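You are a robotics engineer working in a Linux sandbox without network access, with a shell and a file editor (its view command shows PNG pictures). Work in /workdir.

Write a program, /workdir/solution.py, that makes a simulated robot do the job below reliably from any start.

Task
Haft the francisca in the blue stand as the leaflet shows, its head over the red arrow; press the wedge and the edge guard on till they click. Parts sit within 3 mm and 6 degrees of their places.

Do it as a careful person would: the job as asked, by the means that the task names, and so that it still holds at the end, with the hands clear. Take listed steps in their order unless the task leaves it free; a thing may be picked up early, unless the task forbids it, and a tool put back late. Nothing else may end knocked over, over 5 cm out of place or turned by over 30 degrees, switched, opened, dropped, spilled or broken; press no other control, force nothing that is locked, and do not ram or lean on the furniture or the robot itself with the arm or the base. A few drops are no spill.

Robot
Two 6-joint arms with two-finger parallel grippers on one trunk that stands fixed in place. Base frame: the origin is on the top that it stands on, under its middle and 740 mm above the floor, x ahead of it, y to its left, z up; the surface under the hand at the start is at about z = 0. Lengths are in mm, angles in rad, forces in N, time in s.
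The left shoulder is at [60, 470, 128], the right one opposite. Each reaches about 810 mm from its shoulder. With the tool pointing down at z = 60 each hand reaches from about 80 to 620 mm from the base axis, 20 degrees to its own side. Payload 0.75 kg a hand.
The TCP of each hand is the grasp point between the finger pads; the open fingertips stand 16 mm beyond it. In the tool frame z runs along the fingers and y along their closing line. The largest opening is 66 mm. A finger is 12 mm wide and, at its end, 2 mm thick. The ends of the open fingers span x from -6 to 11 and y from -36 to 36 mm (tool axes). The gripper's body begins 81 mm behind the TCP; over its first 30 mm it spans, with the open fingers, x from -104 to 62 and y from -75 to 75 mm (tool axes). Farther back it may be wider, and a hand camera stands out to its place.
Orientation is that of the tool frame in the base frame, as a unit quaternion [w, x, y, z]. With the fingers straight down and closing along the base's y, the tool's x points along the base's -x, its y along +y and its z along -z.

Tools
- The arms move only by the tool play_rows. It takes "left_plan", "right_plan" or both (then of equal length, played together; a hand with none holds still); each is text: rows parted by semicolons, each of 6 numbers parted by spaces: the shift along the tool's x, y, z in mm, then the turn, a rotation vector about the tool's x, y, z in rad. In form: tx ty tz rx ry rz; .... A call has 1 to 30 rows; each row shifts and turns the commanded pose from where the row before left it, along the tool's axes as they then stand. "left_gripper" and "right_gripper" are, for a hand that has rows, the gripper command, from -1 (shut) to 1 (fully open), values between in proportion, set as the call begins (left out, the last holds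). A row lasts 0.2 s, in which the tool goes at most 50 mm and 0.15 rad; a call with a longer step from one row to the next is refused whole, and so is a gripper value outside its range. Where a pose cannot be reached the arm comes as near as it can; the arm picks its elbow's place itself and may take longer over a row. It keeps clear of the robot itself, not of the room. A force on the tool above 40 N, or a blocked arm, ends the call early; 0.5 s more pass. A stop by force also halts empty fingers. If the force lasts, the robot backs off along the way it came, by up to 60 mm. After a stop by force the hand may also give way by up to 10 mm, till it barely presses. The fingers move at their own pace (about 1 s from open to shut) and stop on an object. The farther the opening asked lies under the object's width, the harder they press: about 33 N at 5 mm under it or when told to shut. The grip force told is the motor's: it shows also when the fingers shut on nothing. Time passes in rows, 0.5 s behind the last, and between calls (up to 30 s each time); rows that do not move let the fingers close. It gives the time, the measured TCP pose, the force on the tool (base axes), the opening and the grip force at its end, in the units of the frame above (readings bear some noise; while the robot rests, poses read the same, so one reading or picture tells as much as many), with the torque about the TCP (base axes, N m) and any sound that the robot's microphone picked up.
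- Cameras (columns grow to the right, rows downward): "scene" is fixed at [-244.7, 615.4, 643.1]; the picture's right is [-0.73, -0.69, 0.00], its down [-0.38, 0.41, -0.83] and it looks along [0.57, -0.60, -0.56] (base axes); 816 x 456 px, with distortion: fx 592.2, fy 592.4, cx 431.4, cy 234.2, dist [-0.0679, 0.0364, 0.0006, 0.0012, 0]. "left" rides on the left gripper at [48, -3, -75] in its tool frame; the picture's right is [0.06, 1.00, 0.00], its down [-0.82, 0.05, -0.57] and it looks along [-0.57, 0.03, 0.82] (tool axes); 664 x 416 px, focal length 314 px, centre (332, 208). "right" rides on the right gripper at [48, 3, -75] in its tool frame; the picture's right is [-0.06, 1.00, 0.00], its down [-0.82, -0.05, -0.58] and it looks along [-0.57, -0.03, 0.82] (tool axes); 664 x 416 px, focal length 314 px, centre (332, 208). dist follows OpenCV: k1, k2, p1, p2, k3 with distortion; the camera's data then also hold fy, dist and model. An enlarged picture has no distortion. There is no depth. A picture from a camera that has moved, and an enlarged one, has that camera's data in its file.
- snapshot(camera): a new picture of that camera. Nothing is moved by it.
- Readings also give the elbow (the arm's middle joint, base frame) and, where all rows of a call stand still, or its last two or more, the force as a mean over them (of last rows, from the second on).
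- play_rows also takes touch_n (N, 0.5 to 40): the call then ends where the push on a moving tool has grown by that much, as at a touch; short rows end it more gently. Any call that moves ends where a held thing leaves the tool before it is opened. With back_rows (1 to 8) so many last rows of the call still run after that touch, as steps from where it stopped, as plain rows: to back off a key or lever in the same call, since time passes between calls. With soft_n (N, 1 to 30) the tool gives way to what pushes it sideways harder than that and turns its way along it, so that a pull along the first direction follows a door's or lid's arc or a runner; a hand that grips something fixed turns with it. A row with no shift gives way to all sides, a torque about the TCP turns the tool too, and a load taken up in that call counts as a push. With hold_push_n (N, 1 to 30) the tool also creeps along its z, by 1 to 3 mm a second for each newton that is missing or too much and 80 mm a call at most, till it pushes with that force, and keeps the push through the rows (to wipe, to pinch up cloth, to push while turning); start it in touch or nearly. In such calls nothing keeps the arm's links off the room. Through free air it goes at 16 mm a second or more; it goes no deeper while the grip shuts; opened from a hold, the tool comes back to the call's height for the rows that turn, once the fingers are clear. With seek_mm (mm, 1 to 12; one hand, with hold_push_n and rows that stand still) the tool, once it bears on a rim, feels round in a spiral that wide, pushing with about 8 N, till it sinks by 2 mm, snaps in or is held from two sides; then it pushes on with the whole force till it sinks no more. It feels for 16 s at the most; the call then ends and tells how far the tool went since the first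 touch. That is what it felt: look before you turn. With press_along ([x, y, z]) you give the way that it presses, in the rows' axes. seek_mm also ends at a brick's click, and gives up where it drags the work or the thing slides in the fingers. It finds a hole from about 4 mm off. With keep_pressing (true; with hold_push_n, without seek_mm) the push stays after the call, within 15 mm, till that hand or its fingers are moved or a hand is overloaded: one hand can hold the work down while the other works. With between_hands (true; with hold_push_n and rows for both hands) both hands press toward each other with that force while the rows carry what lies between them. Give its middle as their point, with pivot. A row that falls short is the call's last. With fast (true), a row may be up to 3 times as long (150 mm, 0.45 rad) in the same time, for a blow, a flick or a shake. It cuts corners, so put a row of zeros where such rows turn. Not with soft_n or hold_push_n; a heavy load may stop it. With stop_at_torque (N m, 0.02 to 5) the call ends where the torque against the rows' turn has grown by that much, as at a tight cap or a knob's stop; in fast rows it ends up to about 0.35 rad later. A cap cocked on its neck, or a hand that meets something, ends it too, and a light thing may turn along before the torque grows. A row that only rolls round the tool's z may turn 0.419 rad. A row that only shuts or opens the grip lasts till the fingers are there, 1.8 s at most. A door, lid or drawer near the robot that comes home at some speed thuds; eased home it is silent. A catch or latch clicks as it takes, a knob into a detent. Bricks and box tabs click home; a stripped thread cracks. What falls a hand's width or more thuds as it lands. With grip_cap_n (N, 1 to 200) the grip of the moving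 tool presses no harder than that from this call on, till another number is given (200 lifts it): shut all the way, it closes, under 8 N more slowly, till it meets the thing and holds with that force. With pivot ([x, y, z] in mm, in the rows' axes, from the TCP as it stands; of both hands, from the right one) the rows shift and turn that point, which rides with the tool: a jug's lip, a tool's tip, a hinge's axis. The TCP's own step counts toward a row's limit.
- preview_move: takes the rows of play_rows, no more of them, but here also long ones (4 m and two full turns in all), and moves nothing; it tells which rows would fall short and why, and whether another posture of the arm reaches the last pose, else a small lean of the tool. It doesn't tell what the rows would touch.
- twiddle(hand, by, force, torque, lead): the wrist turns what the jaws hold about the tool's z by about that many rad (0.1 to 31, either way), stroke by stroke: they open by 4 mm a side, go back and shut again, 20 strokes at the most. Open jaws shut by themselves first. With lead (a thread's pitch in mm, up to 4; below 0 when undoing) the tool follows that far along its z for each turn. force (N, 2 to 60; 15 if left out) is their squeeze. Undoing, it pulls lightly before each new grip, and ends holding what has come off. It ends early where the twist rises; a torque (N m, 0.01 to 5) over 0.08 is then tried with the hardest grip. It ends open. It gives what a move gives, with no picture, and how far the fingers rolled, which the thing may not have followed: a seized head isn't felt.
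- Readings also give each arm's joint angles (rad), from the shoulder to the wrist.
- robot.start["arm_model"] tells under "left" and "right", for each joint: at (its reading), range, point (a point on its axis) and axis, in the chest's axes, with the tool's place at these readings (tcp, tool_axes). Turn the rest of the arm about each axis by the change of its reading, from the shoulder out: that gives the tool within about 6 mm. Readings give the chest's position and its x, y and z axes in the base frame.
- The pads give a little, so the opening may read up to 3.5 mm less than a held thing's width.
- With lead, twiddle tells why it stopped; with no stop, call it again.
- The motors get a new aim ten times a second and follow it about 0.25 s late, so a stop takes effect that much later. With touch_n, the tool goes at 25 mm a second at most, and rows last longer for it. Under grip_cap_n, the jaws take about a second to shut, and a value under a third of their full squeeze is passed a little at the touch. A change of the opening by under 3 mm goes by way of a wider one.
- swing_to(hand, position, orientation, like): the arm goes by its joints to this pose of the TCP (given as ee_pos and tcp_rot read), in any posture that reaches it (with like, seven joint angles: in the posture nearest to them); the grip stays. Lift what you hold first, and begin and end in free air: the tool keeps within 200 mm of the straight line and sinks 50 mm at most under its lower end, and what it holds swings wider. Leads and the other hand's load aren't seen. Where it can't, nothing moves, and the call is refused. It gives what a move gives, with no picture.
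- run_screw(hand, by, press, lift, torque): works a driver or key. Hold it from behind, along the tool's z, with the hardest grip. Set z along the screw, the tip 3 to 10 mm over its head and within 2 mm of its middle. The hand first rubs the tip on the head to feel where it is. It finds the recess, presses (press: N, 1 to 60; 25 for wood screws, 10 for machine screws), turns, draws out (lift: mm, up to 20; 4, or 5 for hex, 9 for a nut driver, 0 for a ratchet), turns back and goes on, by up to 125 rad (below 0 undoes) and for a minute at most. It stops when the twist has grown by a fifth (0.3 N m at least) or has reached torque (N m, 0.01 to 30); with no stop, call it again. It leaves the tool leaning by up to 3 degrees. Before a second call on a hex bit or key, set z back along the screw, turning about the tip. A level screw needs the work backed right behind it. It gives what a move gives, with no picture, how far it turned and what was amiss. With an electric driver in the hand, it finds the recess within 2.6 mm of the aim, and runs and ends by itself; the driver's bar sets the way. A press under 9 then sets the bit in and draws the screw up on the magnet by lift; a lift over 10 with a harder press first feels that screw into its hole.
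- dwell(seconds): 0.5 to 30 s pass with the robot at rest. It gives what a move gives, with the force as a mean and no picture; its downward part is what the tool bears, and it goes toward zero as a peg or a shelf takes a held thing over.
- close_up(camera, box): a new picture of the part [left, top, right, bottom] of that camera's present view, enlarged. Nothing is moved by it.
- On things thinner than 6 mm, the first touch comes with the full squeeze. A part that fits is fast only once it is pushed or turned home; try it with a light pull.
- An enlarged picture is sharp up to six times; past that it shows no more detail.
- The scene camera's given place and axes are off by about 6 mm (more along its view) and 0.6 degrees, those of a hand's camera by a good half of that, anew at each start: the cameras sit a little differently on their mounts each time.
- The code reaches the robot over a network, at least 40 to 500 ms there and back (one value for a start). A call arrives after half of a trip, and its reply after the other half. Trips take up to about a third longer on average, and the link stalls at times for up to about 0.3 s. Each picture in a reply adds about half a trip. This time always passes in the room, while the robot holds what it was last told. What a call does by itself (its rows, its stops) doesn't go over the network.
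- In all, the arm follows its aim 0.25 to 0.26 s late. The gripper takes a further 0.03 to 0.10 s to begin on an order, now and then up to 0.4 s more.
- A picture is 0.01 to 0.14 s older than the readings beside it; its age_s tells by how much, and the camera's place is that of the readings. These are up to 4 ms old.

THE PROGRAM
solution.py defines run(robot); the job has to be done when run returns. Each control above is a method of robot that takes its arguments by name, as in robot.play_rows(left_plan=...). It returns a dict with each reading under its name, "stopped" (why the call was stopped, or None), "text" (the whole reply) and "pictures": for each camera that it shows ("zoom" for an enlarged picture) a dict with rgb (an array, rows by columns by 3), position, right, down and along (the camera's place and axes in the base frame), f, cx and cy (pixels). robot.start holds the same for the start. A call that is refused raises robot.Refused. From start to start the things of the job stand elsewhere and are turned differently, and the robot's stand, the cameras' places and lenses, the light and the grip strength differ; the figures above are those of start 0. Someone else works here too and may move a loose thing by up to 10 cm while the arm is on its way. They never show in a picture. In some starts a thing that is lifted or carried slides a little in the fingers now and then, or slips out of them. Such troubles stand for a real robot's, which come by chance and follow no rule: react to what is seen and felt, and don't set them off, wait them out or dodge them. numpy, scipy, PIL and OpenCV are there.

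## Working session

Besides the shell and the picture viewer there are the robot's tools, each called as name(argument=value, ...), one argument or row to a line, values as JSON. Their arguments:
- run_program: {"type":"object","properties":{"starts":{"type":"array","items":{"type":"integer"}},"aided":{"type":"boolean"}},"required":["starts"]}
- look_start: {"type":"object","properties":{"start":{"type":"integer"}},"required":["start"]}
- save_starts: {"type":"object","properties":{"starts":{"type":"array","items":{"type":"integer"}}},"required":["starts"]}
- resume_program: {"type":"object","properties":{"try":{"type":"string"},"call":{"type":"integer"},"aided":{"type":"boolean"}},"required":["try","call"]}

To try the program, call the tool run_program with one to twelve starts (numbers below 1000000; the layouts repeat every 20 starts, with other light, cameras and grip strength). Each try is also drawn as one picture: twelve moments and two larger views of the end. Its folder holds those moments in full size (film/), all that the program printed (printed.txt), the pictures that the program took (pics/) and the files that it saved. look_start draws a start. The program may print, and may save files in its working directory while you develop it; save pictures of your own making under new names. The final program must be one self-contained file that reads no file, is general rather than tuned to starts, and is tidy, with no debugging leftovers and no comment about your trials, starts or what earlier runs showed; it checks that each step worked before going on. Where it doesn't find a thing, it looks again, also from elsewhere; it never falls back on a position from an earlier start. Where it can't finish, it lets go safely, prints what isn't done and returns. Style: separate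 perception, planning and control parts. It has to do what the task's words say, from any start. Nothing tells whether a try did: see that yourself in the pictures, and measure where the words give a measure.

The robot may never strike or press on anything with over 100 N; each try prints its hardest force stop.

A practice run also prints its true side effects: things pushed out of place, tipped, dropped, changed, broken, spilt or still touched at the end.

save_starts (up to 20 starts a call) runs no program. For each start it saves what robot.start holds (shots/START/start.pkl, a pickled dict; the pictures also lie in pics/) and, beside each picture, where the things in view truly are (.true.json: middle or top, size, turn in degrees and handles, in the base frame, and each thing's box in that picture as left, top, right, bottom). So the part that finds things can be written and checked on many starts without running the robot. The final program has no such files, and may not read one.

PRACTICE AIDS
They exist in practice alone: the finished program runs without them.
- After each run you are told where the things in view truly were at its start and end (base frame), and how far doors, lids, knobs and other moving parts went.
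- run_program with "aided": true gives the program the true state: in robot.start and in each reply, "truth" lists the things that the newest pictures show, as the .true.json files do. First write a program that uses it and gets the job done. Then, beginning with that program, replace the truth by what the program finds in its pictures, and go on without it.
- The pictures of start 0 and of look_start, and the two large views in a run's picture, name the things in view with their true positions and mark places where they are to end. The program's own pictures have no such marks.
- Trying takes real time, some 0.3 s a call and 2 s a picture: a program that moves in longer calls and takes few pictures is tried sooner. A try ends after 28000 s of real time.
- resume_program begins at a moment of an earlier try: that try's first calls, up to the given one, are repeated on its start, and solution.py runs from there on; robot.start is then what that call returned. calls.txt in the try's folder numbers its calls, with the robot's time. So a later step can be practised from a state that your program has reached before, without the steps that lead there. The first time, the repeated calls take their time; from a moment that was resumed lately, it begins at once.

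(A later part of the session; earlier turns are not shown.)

View /workdir/pics/sc0.png

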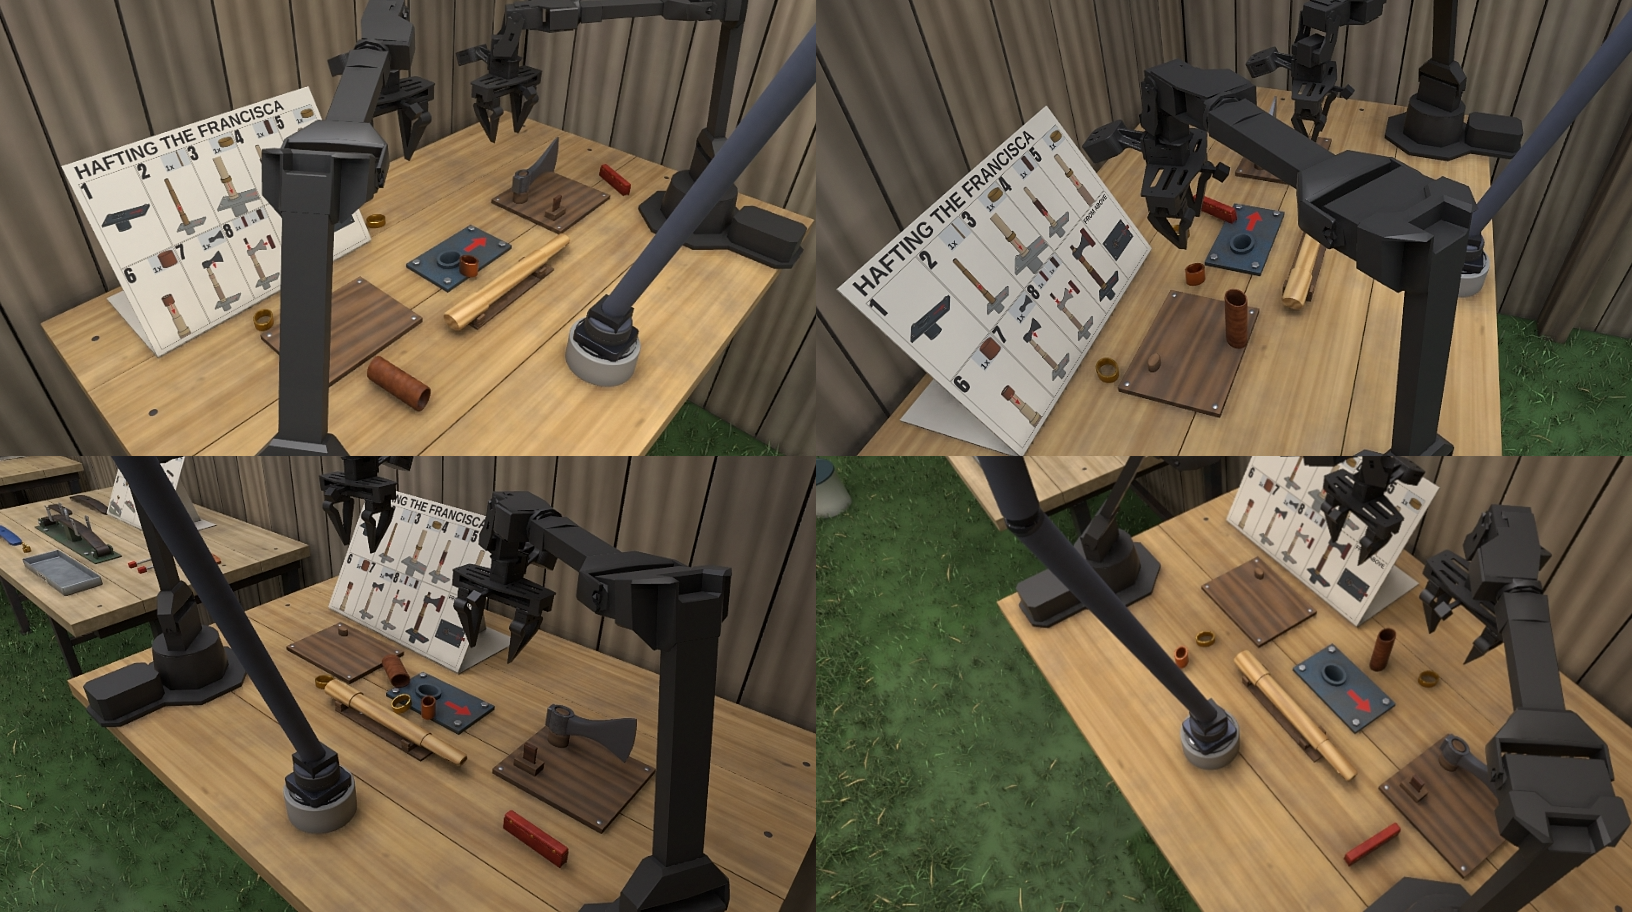

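View /workdir/pics/sc4.png

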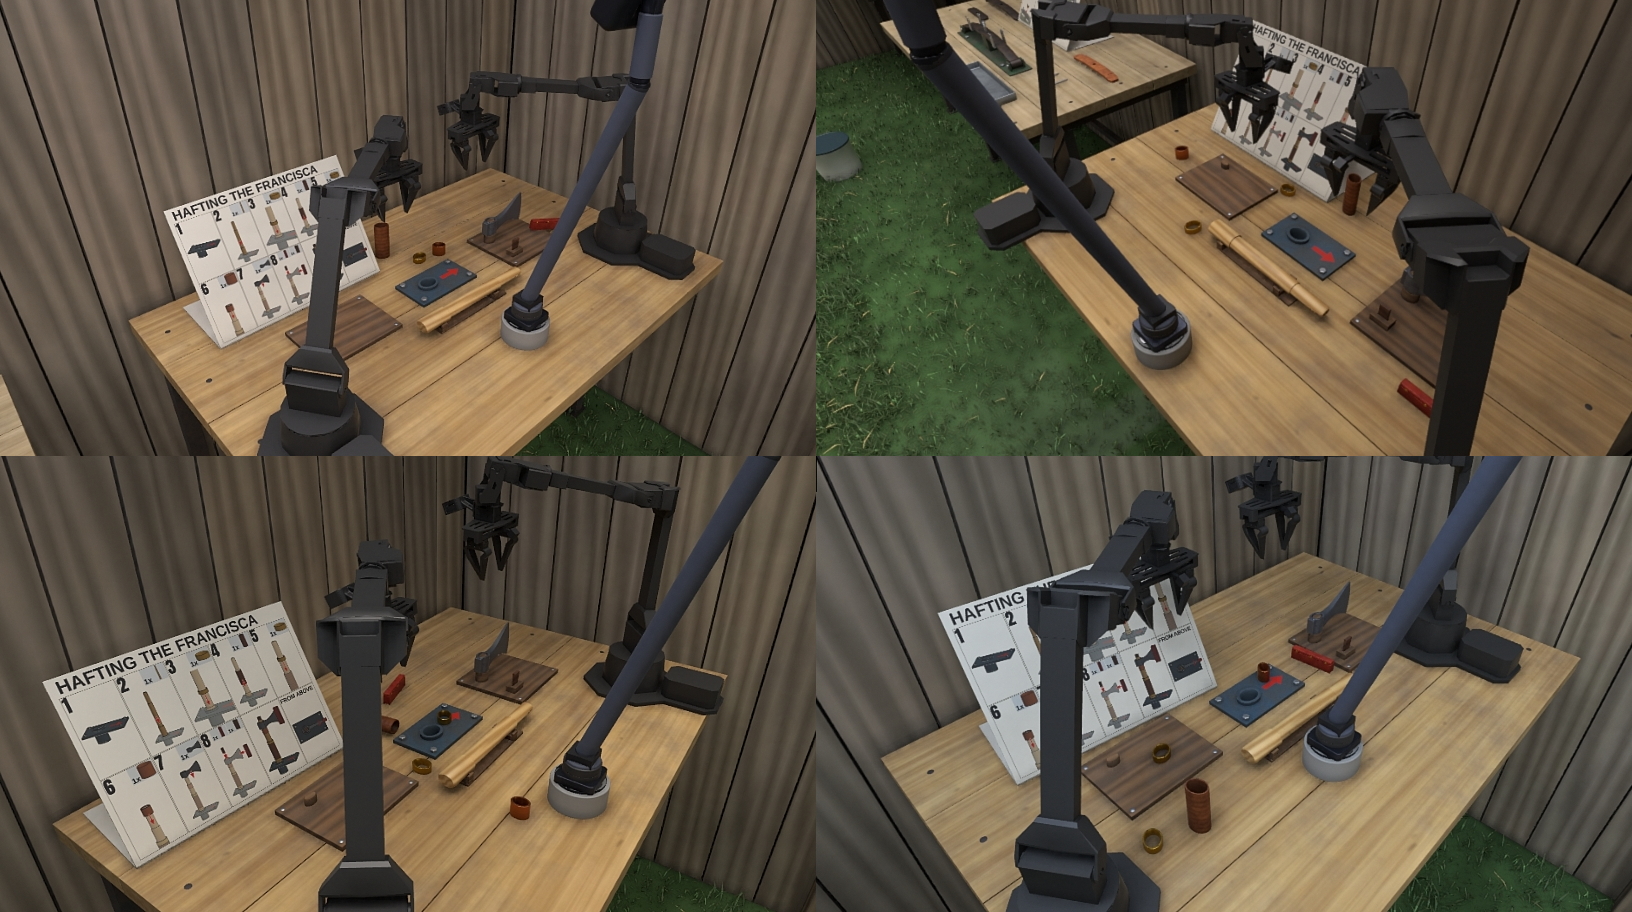

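View /workdir/pics/sc8.png

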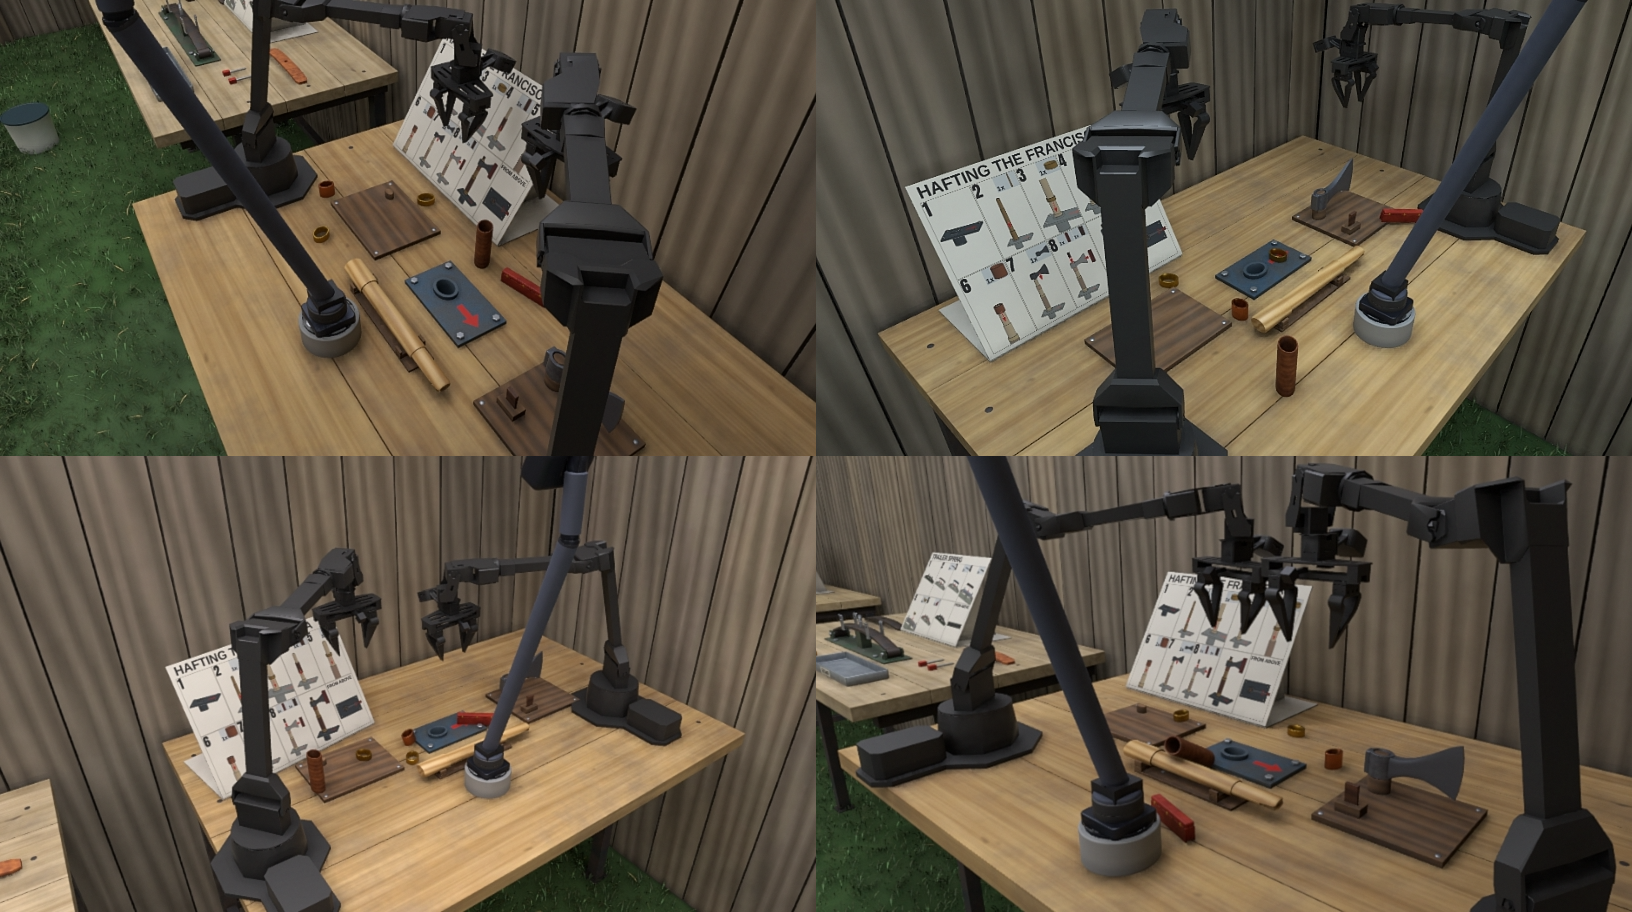

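View /workdir/pics/sc12.png

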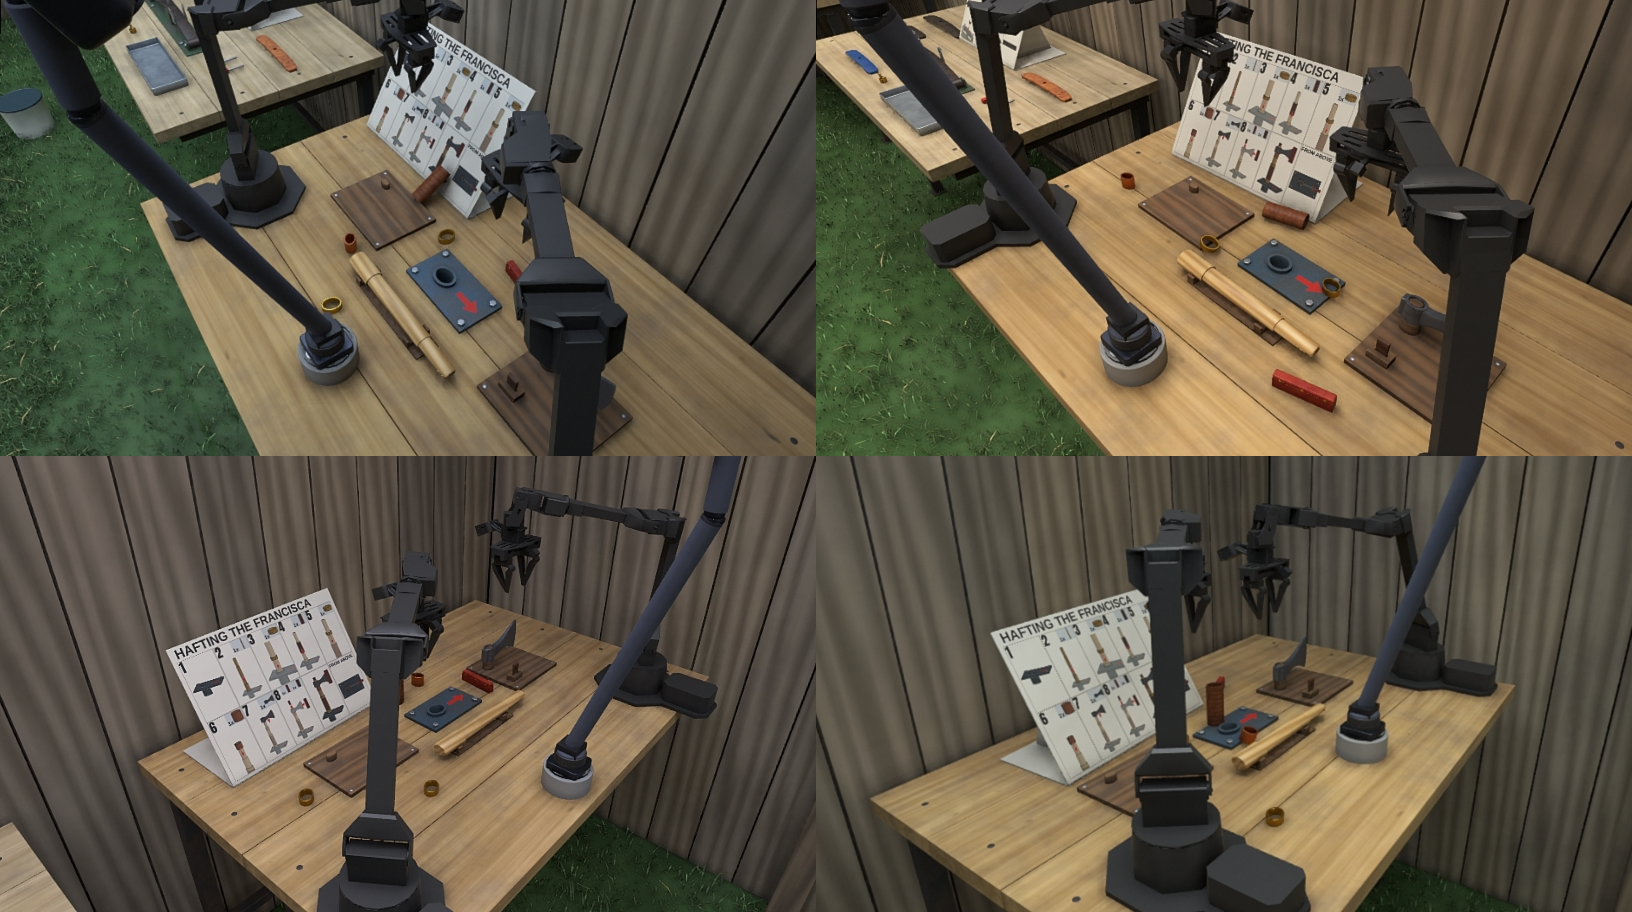

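View /workdir/pics/sc16.png

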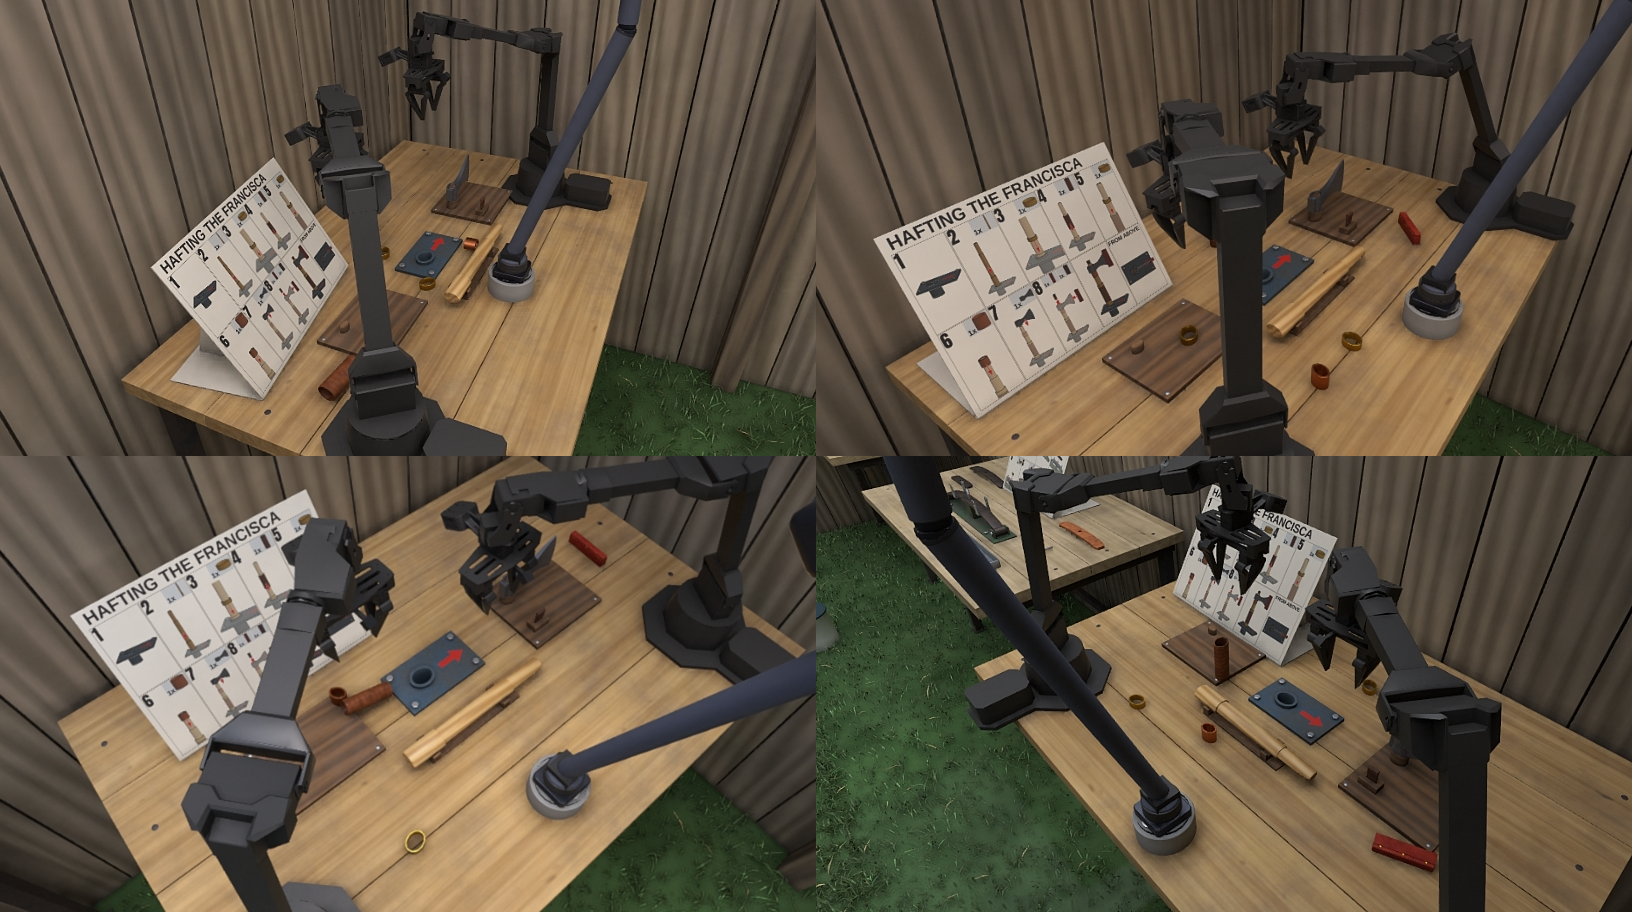

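```bash
cd /workdir; cat > solution.py <<'EOF'
import numpy as np, pickle, time
from PIL import Image
def run(robot):
    print([a for a in dir(robot) if not a.startswith('_')])
    import inspect
    for a in dir(robot):
        if not a.startswith('_'):
            try: print(a, inspect.signature(getattr(robot,a)), getattr(robot,a).__doc__)
            except Exception as e: print(a,e)
    print(robot.start.keys())
    print(robot.start.get('truth'))
    r=robot.play_rows(left_plan=';'.join(['10 -25 -10 0 0 0']*10),right_plan=';'.join(['0 -20 -10 0 0 0']*10))
    print(r.keys()); print(r['text']); print(r['pictures'].keys())
    r=robot.snapshot(camera='scene')
    print(r.keys()); print(r['text']); print(r['pictures'].keys())
    for box in ([60,130,200,260],[150,90,290,220],[230,70,370,200],[90,270,230,400],[160,230,300,360],[230,180,370,310]):
        r=robot.close_up(camera='scene',box=box)
        print(r['text']); print({k:(v if k!='rgb' else v.shape) for k,v in r['pictures']['zoom'].items()})
EOF
```

```text
(no output)
```

run_program(
  starts=[17],
  aided=true,
)

```text
start 17: the program ran to its end; ended at 5 s after 8 calls; force stops 0; side effects: none; picture: runs/002_start17/film.png
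truly, at the start (base frame, mm): short hickory haft middle [195.0, 54.0, 25.0], turned 0.0 degrees; brass grip ring middle [85.0, 136.0, 7.0], turned 163.0 degrees; leather grip middle [471.0, 25.0, 45.0], turned -91.0 degrees; brass grip ring middle [310.0, 297.0, 17.0], turned -62.0 degrees; copper collar middle [83.0, 245.0, 14.0], turned -19.0 degrees; blunt francisca head middle [350.0, -224.0, 73.0], turned 91.0 degrees; walnut wedge middle [265.0, -175.0, 32.0], turned -90.0 degrees; red leather edge guard middle [157.0, -257.0, 14.0], turned 134.0 degrees; leaflet middle [542.0, 405.0, 133.0], turned -91.0 degrees
truly, at the end (base frame, mm): short hickory haft middle [195.0, 54.0, 25.0], turned 0.0 degrees; brass grip ring middle [85.0, 136.0, 7.0], turned 163.0 degrees; leather grip middle [471.0, 25.0, 45.0], turned -91.0 degrees; brass grip ring middle [310.0, 297.0, 17.0], turned -62.0 degrees; copper collar middle [83.0, 245.0, 14.0], turned -19.0 degrees; blunt francisca head middle [350.0, -224.0, 73.0], turned 91.0 degrees; walnut wedge middle [265.0, -175.0, 32.0], turned -90.0 degrees; red leather edge guard middle [157.0, -257.0, 14.0], turned 134.0 degrees
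is at the shoulder); short by 28.0 mm and 0.0 rad)
right_ee_pos: [345.8, -272.8, 287.5]
right_tcp_rot: [-0.008, -0.004, 1.0, -0.005]
right_force: [6.5, 5.6, 4.0]
right_moment: [0.02, -0.12, -0.15]
right_gripper_width: 65.9
right_grasp_force: 0.0
right_joint angles: [0.604, -0.009, 0.0, 1.384, 0.0, 1.787, 0.595]
right_elbow: [107.6, -439.1, 430.5]
left joints allow a turn about the tool's z of: [4.189, -1.745]
right joints allow a turn about the tool's z of: [2.443, -3.491]
chest position: [-0.0, 0.0, 127.9]
chest axes: [[1.0, 0.0, 0.0], [0.0, 1.0, 0.0], [0.0, 0.0, 1.0]]
dict_keys([])
dict_keys(['stopped', 'text', 'taken', 'truth', 'pictures'])
taken
dict_keys(['scene'])
3.40 times; it has an f, cx and cy of its own
{'position': array([-231.4,  838.3,  691.7]), 'right': array([-0.7946, -0.6071,  0.    ]), 'down': array([-0.3247,  0.425 , -0.8449]), 'along': array([ 0.513 , -0.6714, -0.5348]), 'f': 2011.2, 'cx': 1452.4, 'cy': 363.3, 'age_s': 0.026, 'rgb': (453, 816, 3)}
3.41 times; it has an f, cx and cy of its own
{'position': array([-231.4,  838.3,  691.7]), 'right': array([-0.7946, -0.6071,  0.    ]), 'down': array([-0.3247,  0.425 , -0.8449]), 'along': array([ 0.513 , -0.6714, -0.5348]), 'f': 2020.5, 'cx': 1139.7, 'cy': 501.4, 'age_s': 0.043, 'rgb': (453, 816, 3)}
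3.42 times; it has an f, cx and cy of its own
{'position': array([-231.4,  838.3,  691.7]), 'right': array([-0.7946, -0.6071,  0.    ]), 'down': array([-0.3247,  0.425 , -0.8449]), 'along': array([ 0.513 , -0.6714, -0.5348]), 'f': 2027.1, 'cx': 862.6, 'cy': 569.7, 'age_s': 0.03, 'rgb': (453, 816, 3)}
3.39 times; it has an f, cx and cy of its own
{'position': array([-231.4,  838.3,  691.7]), 'right': array([-0.7946, -0.6071,  0.    ]), 'down': array([-0.3247,  0.425 , -0.8449]), 'along': array([ 0.513 , -0.6714, -0.5348]), 'f': 2007.2, 'cx': 1345.4, 'cy': -122.3, 'age_s': 0.037, 'rgb': (453, 816, 3)}
3.43 times; it has an f, cx and cy of its own
{'position': array([-231.4,  838.3,  691.7]), 'right': array([-0.7946, -0.6071,  0.    ]), 'down': array([-0.3247,  0.425 , -0.8449]), 'along': array([ 0.513 , -0.6714, -0.5348]), 'f': 2028.4, 'cx': 1106.7, 'cy': 14.9, 'age_s': 0.035, 'rgb': (453, 816, 3)}
3.45 times; it has an f, cx and cy of its own
{'position': array([-231.4,  838.3,  691.7]), 'right': array([-0.7946, -0.6071,  0.    ]), 'down': array([-0.3247,  0.425 , -0.8449]), 'along': array([ 0.513 , -0.6714, -0.5348]), 'f': 2043.3, 'cx': 864.7, 'cy': 188.8, 'age_s': 0.052, 'rgb': (453, 816, 3)}
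```

```bash
cd /workdir; ls -R runs/002_start17; cat runs/002_start17/printed.txt | head -70; cat runs/002_start17/calls.txt
```

```text
runs/002_start17:
calls.txt
film
film.png
pics
printed.txt
solution.py

runs/002_start17/film:
00_0s.png
01_0s.png
02_0s.png
03_3s.png
04_3s.png
05_3s.png
06_3s.png
07_3s.png
08_3s.png
09_5s.png
10_5s.png
11_5s.png

runs/002_start17/pics:
000_left.json
000_left.png
000_right.json
000_right.png
000_scene.json
000_scene.png
002_scene.json
002_scene.png
003_zoom.json
003_zoom.png
004_zoom.json
004_zoom.png
005_zoom.json
005_zoom.png
006_zoom.json
006_zoom.png
007_zoom.json
007_zoom.png
008_zoom.json
008_zoom.png
['Refused', 'start']
Refused no signature found for builtin type <class '__main__.Refused'>
start {'stopped': None, 'text': 'clock: 0.0\nleft_ee_pos: [339.8, 242.6, 189.5]\nleft_tcp_rot: [-0.008, 0.003, 1.0, 0.006]\nleft_force: [0.6, 0.2, 0.3]\nleft_moment: [0.03, 0.01, 0.02]\nleft_gripper_width: 66.3\nleft_grasp_force: 0.1\nleft_joint angles: [0.682, 0.024, 0.0, 1.672, 0.0, 1.466, 0.675]\nleft_elbow: [109.7, 427.0, 426.1]\nright_ee_pos: [341.8, -76.9, 186.8]\nright_tcp_rot: [-0.007, -0.004, 1.0, -0.01]\nright_force: [0.2, 0.4, -0.3]\nright_moment: [0.01, -0.01, -0.01]\nright_gripper_width: 65.9\nright_grasp_force: 0.0\nright_joint angles: [0.949, 0.471, 0.0, 1.04, 0.0, 1.655, 0.939]\nright_elbow: [169.0, -314.9, 369.9]\nchest position: [-0.0, 0.0, 127.9]\nchest axes: [[1.0, -0.0002, 0.0], [0.0002, 1.0, 0.0], [0.0, 0.0, 1.0]]', 'clock': 0.0, 'left_ee_pos': [339.8, 242.6, 189.5], 'left_tcp_rot': [-0.008, 0.003, 1.0, 0.006], 'left_force': [0.6, 0.2, 0.3], 'left_moment': [0.03, 0.01, 0.02], 'left_gripper_width': 66.3, 'left_grasp_force': 0.1, 'left_joint angles': [0.682, 0.024, 0.0, 1.672, 0.0, 1.466, 0.675], 'left_elbow': [109.7, 427.0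, 426.1], 'right_ee_pos': [341.8, -76.9, 186.8], 'right_tcp_rot': [-0.007, -0.004, 1.0, -0.01], 'right_force': [0.2, 0.4, -0.3], 'right_moment': [0.01, -0.01, -0.01], 'right_gripper_width': 65.9, 'right_grasp_force': 0.0, 'right_joint angles': [0.949, 0.471, 0.0, 1.04, 0.0, 1.655, 0.939], 'right_elbow': [169.0, -314.9, 369.9], 'chest position': [-0.0, 0.0, 127.9], 'chest axes': [[1.0, -0.0002, 0.0], [0.0002, 1.0, 0.0], [0.0, 0.0, 1.0]], 'truth': [{'name': 'short hickory haft', 'centre': [195.0, 54.0, 25.0], 'size': [36.0, 27.0, 312.0], 'yaw': 0.0, 'tilt': 90, 'foot_top_z': [9.0, 42.0]}, {'name': 'brass grip ring', 'centre': [85.0, 136.0, 7.0], 'size': [38.0, 30.0, 14.0], 'yaw': 163.0, 'tilt': 0, 'foot_top_z': [0.0, 14.0]}, {'name': 'leather grip', 'centre': [471.0, 25.0, 45.0], 'size': [38.0, 30.0, 90.0], 'yaw': -91.0, 'tilt': 0, 'foot_top_z': [0.0, 90.0]}, {'name': 'brass grip ring', 'centre': [310.0, 297.0, 17.0], 'size': [38.0, 30.0, 14.0], 'yaw': -62.0, 'tilt': 0, 'foot_top_z': [10.0, 24.0]}, {'name': 'copper collar', 'centre': [83.0, 245.0, 14.0], 'size': [34.0, 25.0, 28.0], 'yaw': -19.0, 'tilt': 0, 'foot_top_z': [0.0, 28.0]}, {'name': 'blunt francisca head', 'centre': [350.0, -224.0, 73.0], 'size': [82.0, 28.0, 145.0], 'yaw': 91.0, 'tilt': 91, 'foot_top_z': [31.0, 116.0]}, {'name': 'walnut wedge', 'centre': [265.0, -175.0, 32.0], 'size': [20.0, 7.0, 43.0], 'yaw': -90.0, 'tilt': 1, 'foot_top_z': [10.0, 53.0]}, {'name': 'red leather edge guard', 'centre': [157.0, -257.0, 14.0], 'size': [98.0, 15.0, 28.0], 'yaw': 134.0, 'tilt': 0, 'foot_top_z': [0.0, 28.0]}, {'name': 'leaflet', 'centre': [542.0, 405.0, 133.0], 'size': [420.0, 193.0, 265.0], 'yaw': -91.0, 'tilt': 0, 'foot_top_z': [0.0, 265.0]}], 'pictures': {'scene': {'position': array([-231.4,  838.3,  691.7]), 'right':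 array([-0.7946, -0.6071,  0.    ]), 'down': array([-0.3247,  0.425 , -0.8449]), 'along': array([ 0.513 , -0.6714, -0.5348]), 'f': 592.2, 'cx': 431.4, 'cy': 234.2, 'fy': 592.4, 'dist': array([-0.0679,  0.0364,  0.0006,  0.0012,  0.    ]), 'model': 'radial', 'age_s': 0.042, 'rgb': array([[[103,  88,  77],
        [106,  90,  79],
        [108,  92,  81],
        ...,
        [ 34,  35,  41],
        [ 34,  34,  38],
        [ 36,  34,  37]],

       [[102,  88,  76],
        [104,  89,  77],
        [106,  90,  78],
        ...,
        [ 46,  48,  54],
        [ 40,  40,  44],
        [ 33,  32,  36]],

       [[103,  88,  76],
        [104,  89,  77],
        [106,  91,  78],
        ...,
        [ 53,  55,  62],
        [ 52,  53,  59],
        [ 45,  44,  50]],

       ...,

       [[ 80,  70,  58],
        [ 78,  68,  56],
        [ 75,  66,  55],
        ...,
        [ 33,  28,  22],
        [ 32,  28,  22],
        [ 32,  28,  22]],

       [[ 80,  69,  58],
        [ 78,  68,  56],
        [ 77,  68,  56],
        ...,
        [ 32,  27,  21],
        [ 32,  28,  22],
        [ 33,  29,  23]],

       [[ 82,  71,  60],
        [ 80,  70,  58],
        [ 77,  68,  56],
        ...,
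        [ 32,  27,  21],
        [ 32,  27,  21],
        [ 34,  29,  23]]], shape=(456, 816, 3), dtype=uint8)}, 'right': {'position': array([294.7, -73.7, 262.8]), 'right': array([ 0.0503,  0.9985, -0.0187]), 'down': array([ 0.8238, -0.0309,  0.5662]), 'along': array([ 0.5647, -0.0439, -0.8241]), 'f': 314.0, 'cx': 332.0, 'cy': 208.0, 'age_s': 0.046, 'rgb': array([[[65, 51, 39],
        [66, 50, 40],
        [67, 51, 40],
        ...,
        [66, 76, 86],
        [63, 73, 83],
        [64, 73, 84]],

       [[66, 50, 40],
        [66, 50, 40],
        [66, 49, 39],
        ...,
        [66, 75, 86],
        [64, 73, 84],
        [68, 77, 88]],

       [[67, 50, 40],
        [64, 48, 38],
        [65, 49, 39],
        ...,
1 2.8 s play_rows
2 3.0 s snapshot
3 3.2 s close_up
4 3.5 s close_up
5 3.7 s close_up
6 3.9 s close_up
7 4.2 s close_up
8 4.4 s close_up
```

```bash
cd /workdir; tail -n 48 runs/002_start17/printed.txt | cut -c1-600 | head -36; python3 -c "
from PIL import Image
W=Image.new('RGB',(816*2,456*3))
for i in range(6):
    W.paste(Image.open(f'/workdir/runs/002_start17/pics/00{3+i}_zoom.png'),(816*(i%2),456*(i//2)))
W.save(f'/workdir/pics/a.png')
"
```

```text
       [[ 23,  22,  19],
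        [ 25,  24,  21],
        [ 24,  22,  19],
        ...,
        [ 19,  16,  13],
        [ 17,  14,  10],
        [ 18,  16,  11]]], shape=(416, 664, 3), dtype=uint8)}}, 'arm_model': {'left': {'at': [0.68207, 0.02391, 0.0, 1.6722, 0.00087, 1.46608, 0.67579], 'range': [[-3.05433, 3.05433], [-1.81514, 1.22173], [0.0, 0.0], [0.03491, 3.10669], [-3.05433, 3.05433], [-1.8326, 2.19911], [-3.05433, 3.05433]], 'point': [[60.0, 470.0, -48.0], [60.0, 470.0, 0.0], [60.0, 470.0, 0.0], [111.8, 428.0, 298.5], [265.8, 302.9, 273.6], [342.8, 240.3, 261.1], [341.1, 241.6, 156.3]], 'axis': [[0.0, 0.0, -1.0], [0.6304, 0.7763, 0.0], [0.0, 0.0, 0.0], [0.6304, 0.7763, 0.0], [-0.7702, 0.6254, 0.1249], [0.6303, 0.7764, -
dict_keys(['stopped', 'text', 'clock', 'left_ee_pos', 'left_tcp_rot', 'left_force', 'left_moment', 'left_gripper_width', 'left_grasp_force', 'left_joint angles', 'left_elbow', 'right_ee_pos', 'right_tcp_rot', 'right_force', 'right_moment', 'right_gripper_width', 'right_grasp_force', 'right_joint angles', 'right_elbow', 'chest position', 'chest axes', 'truth', 'pictures', 'arm_model'])
[{'name': 'short hickory haft', 'centre': [195.0, 54.0, 25.0], 'size': [36.0, 27.0, 312.0], 'yaw': 0.0, 'tilt': 90, 'foot_top_z': [9.0, 42.0]}, {'name': 'brass grip ring', 'centre': [85.0, 136.0, 7.0], 'size': [38.0, 30.0, 14.0], 'yaw': 163.0, 'tilt': 0, 'foot_top_z': [0.0, 14.0]}, {'name': 'leather grip', 'centre': [471.0, 25.0, 45.0], 'size': [38.0, 30.0, 90.0], 'yaw': -91.0, 'tilt': 0, 'foot_top_z': [0.0, 90.0]}, {'name': 'brass grip ring', 'centre': [310.0, 297.0, 17.0], 'size': [38.0, 30.0, 14.0], 'yaw': -62.0, 'tilt': 0, 'foot_top_z': [10.0, 24.0]}, {'name': 'copper collar', 'centre': [8
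dict_keys(['stopped', 'text', 'clock', 'left_ee_pos', 'left_tcp_rot', 'left_force', 'left_moment', 'left_gripper_width', 'left_grasp_force', 'left_joint angles', 'left_elbow', 'left hand out of reach, approached as far as the arm can', 'right_ee_pos', 'right_tcp_rot', 'right_force', 'right_moment', 'right_gripper_width', 'right_grasp_force', 'right_joint angles', 'right_elbow', "left joints allow a turn about the tool's z of", "right joints allow a turn about the tool's z of", 'chest position', 'chest axes', 'truth', 'pictures'])
clock: 2.8
left_ee_pos: [250.1, 16.8, 276.9]
left_tcp_rot: [-0.004, 0.004, 1.0, 0.009]
left_force: [-2.0, 6.2, -1.5]
left_moment: [-0.06, 0.03, -0.16]
left_gripper_width: 66.3
left_grasp_force: 0.1
left_joint angles: [1.173, 0.737, 0.0, 0.246, 0.002, 2.178, 1.164]
left_elbow: [155.9, 243.3, 306.7]
left hand out of reach, approached as far as the arm can: row 10 (row 10: joint 5 at its end (1 is at the shoulder); short by 28.0 mm and 0.0 rad)
right_ee_pos: [345.8, -272.8, 287.5]
right_tcp_rot: [-0.008, -0.004, 1.0, -0.005]
right_force: [6.5, 5.6, 4.0]
right_moment: [0.02, -0.12, -0.15]
right_gripper_width: 65.9
right_grasp_force: 0.0
right_joint angles: [0.604, -0.009, 0.0, 1.384, 0.0, 1.787, 0.595]
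right_elbow: [107.6, -439.1, 430.5]
left joints allow a turn about the tool's z of: [4.189, -1.745]
right joints allow a turn about the tool's z of: [2.443, -3.491]
chest position: [-0.0, 0.0, 127.9]
chest axes: [[1.0, 0.0, 0.0], [0.0, 1.0, 0.0], [0.0, 0.0, 1.0]]
dict_keys([])
dict_keys(['stopped', 'text', 'taken', 'truth', 'pictures'])
taken
dict_keys(['scene'])
```

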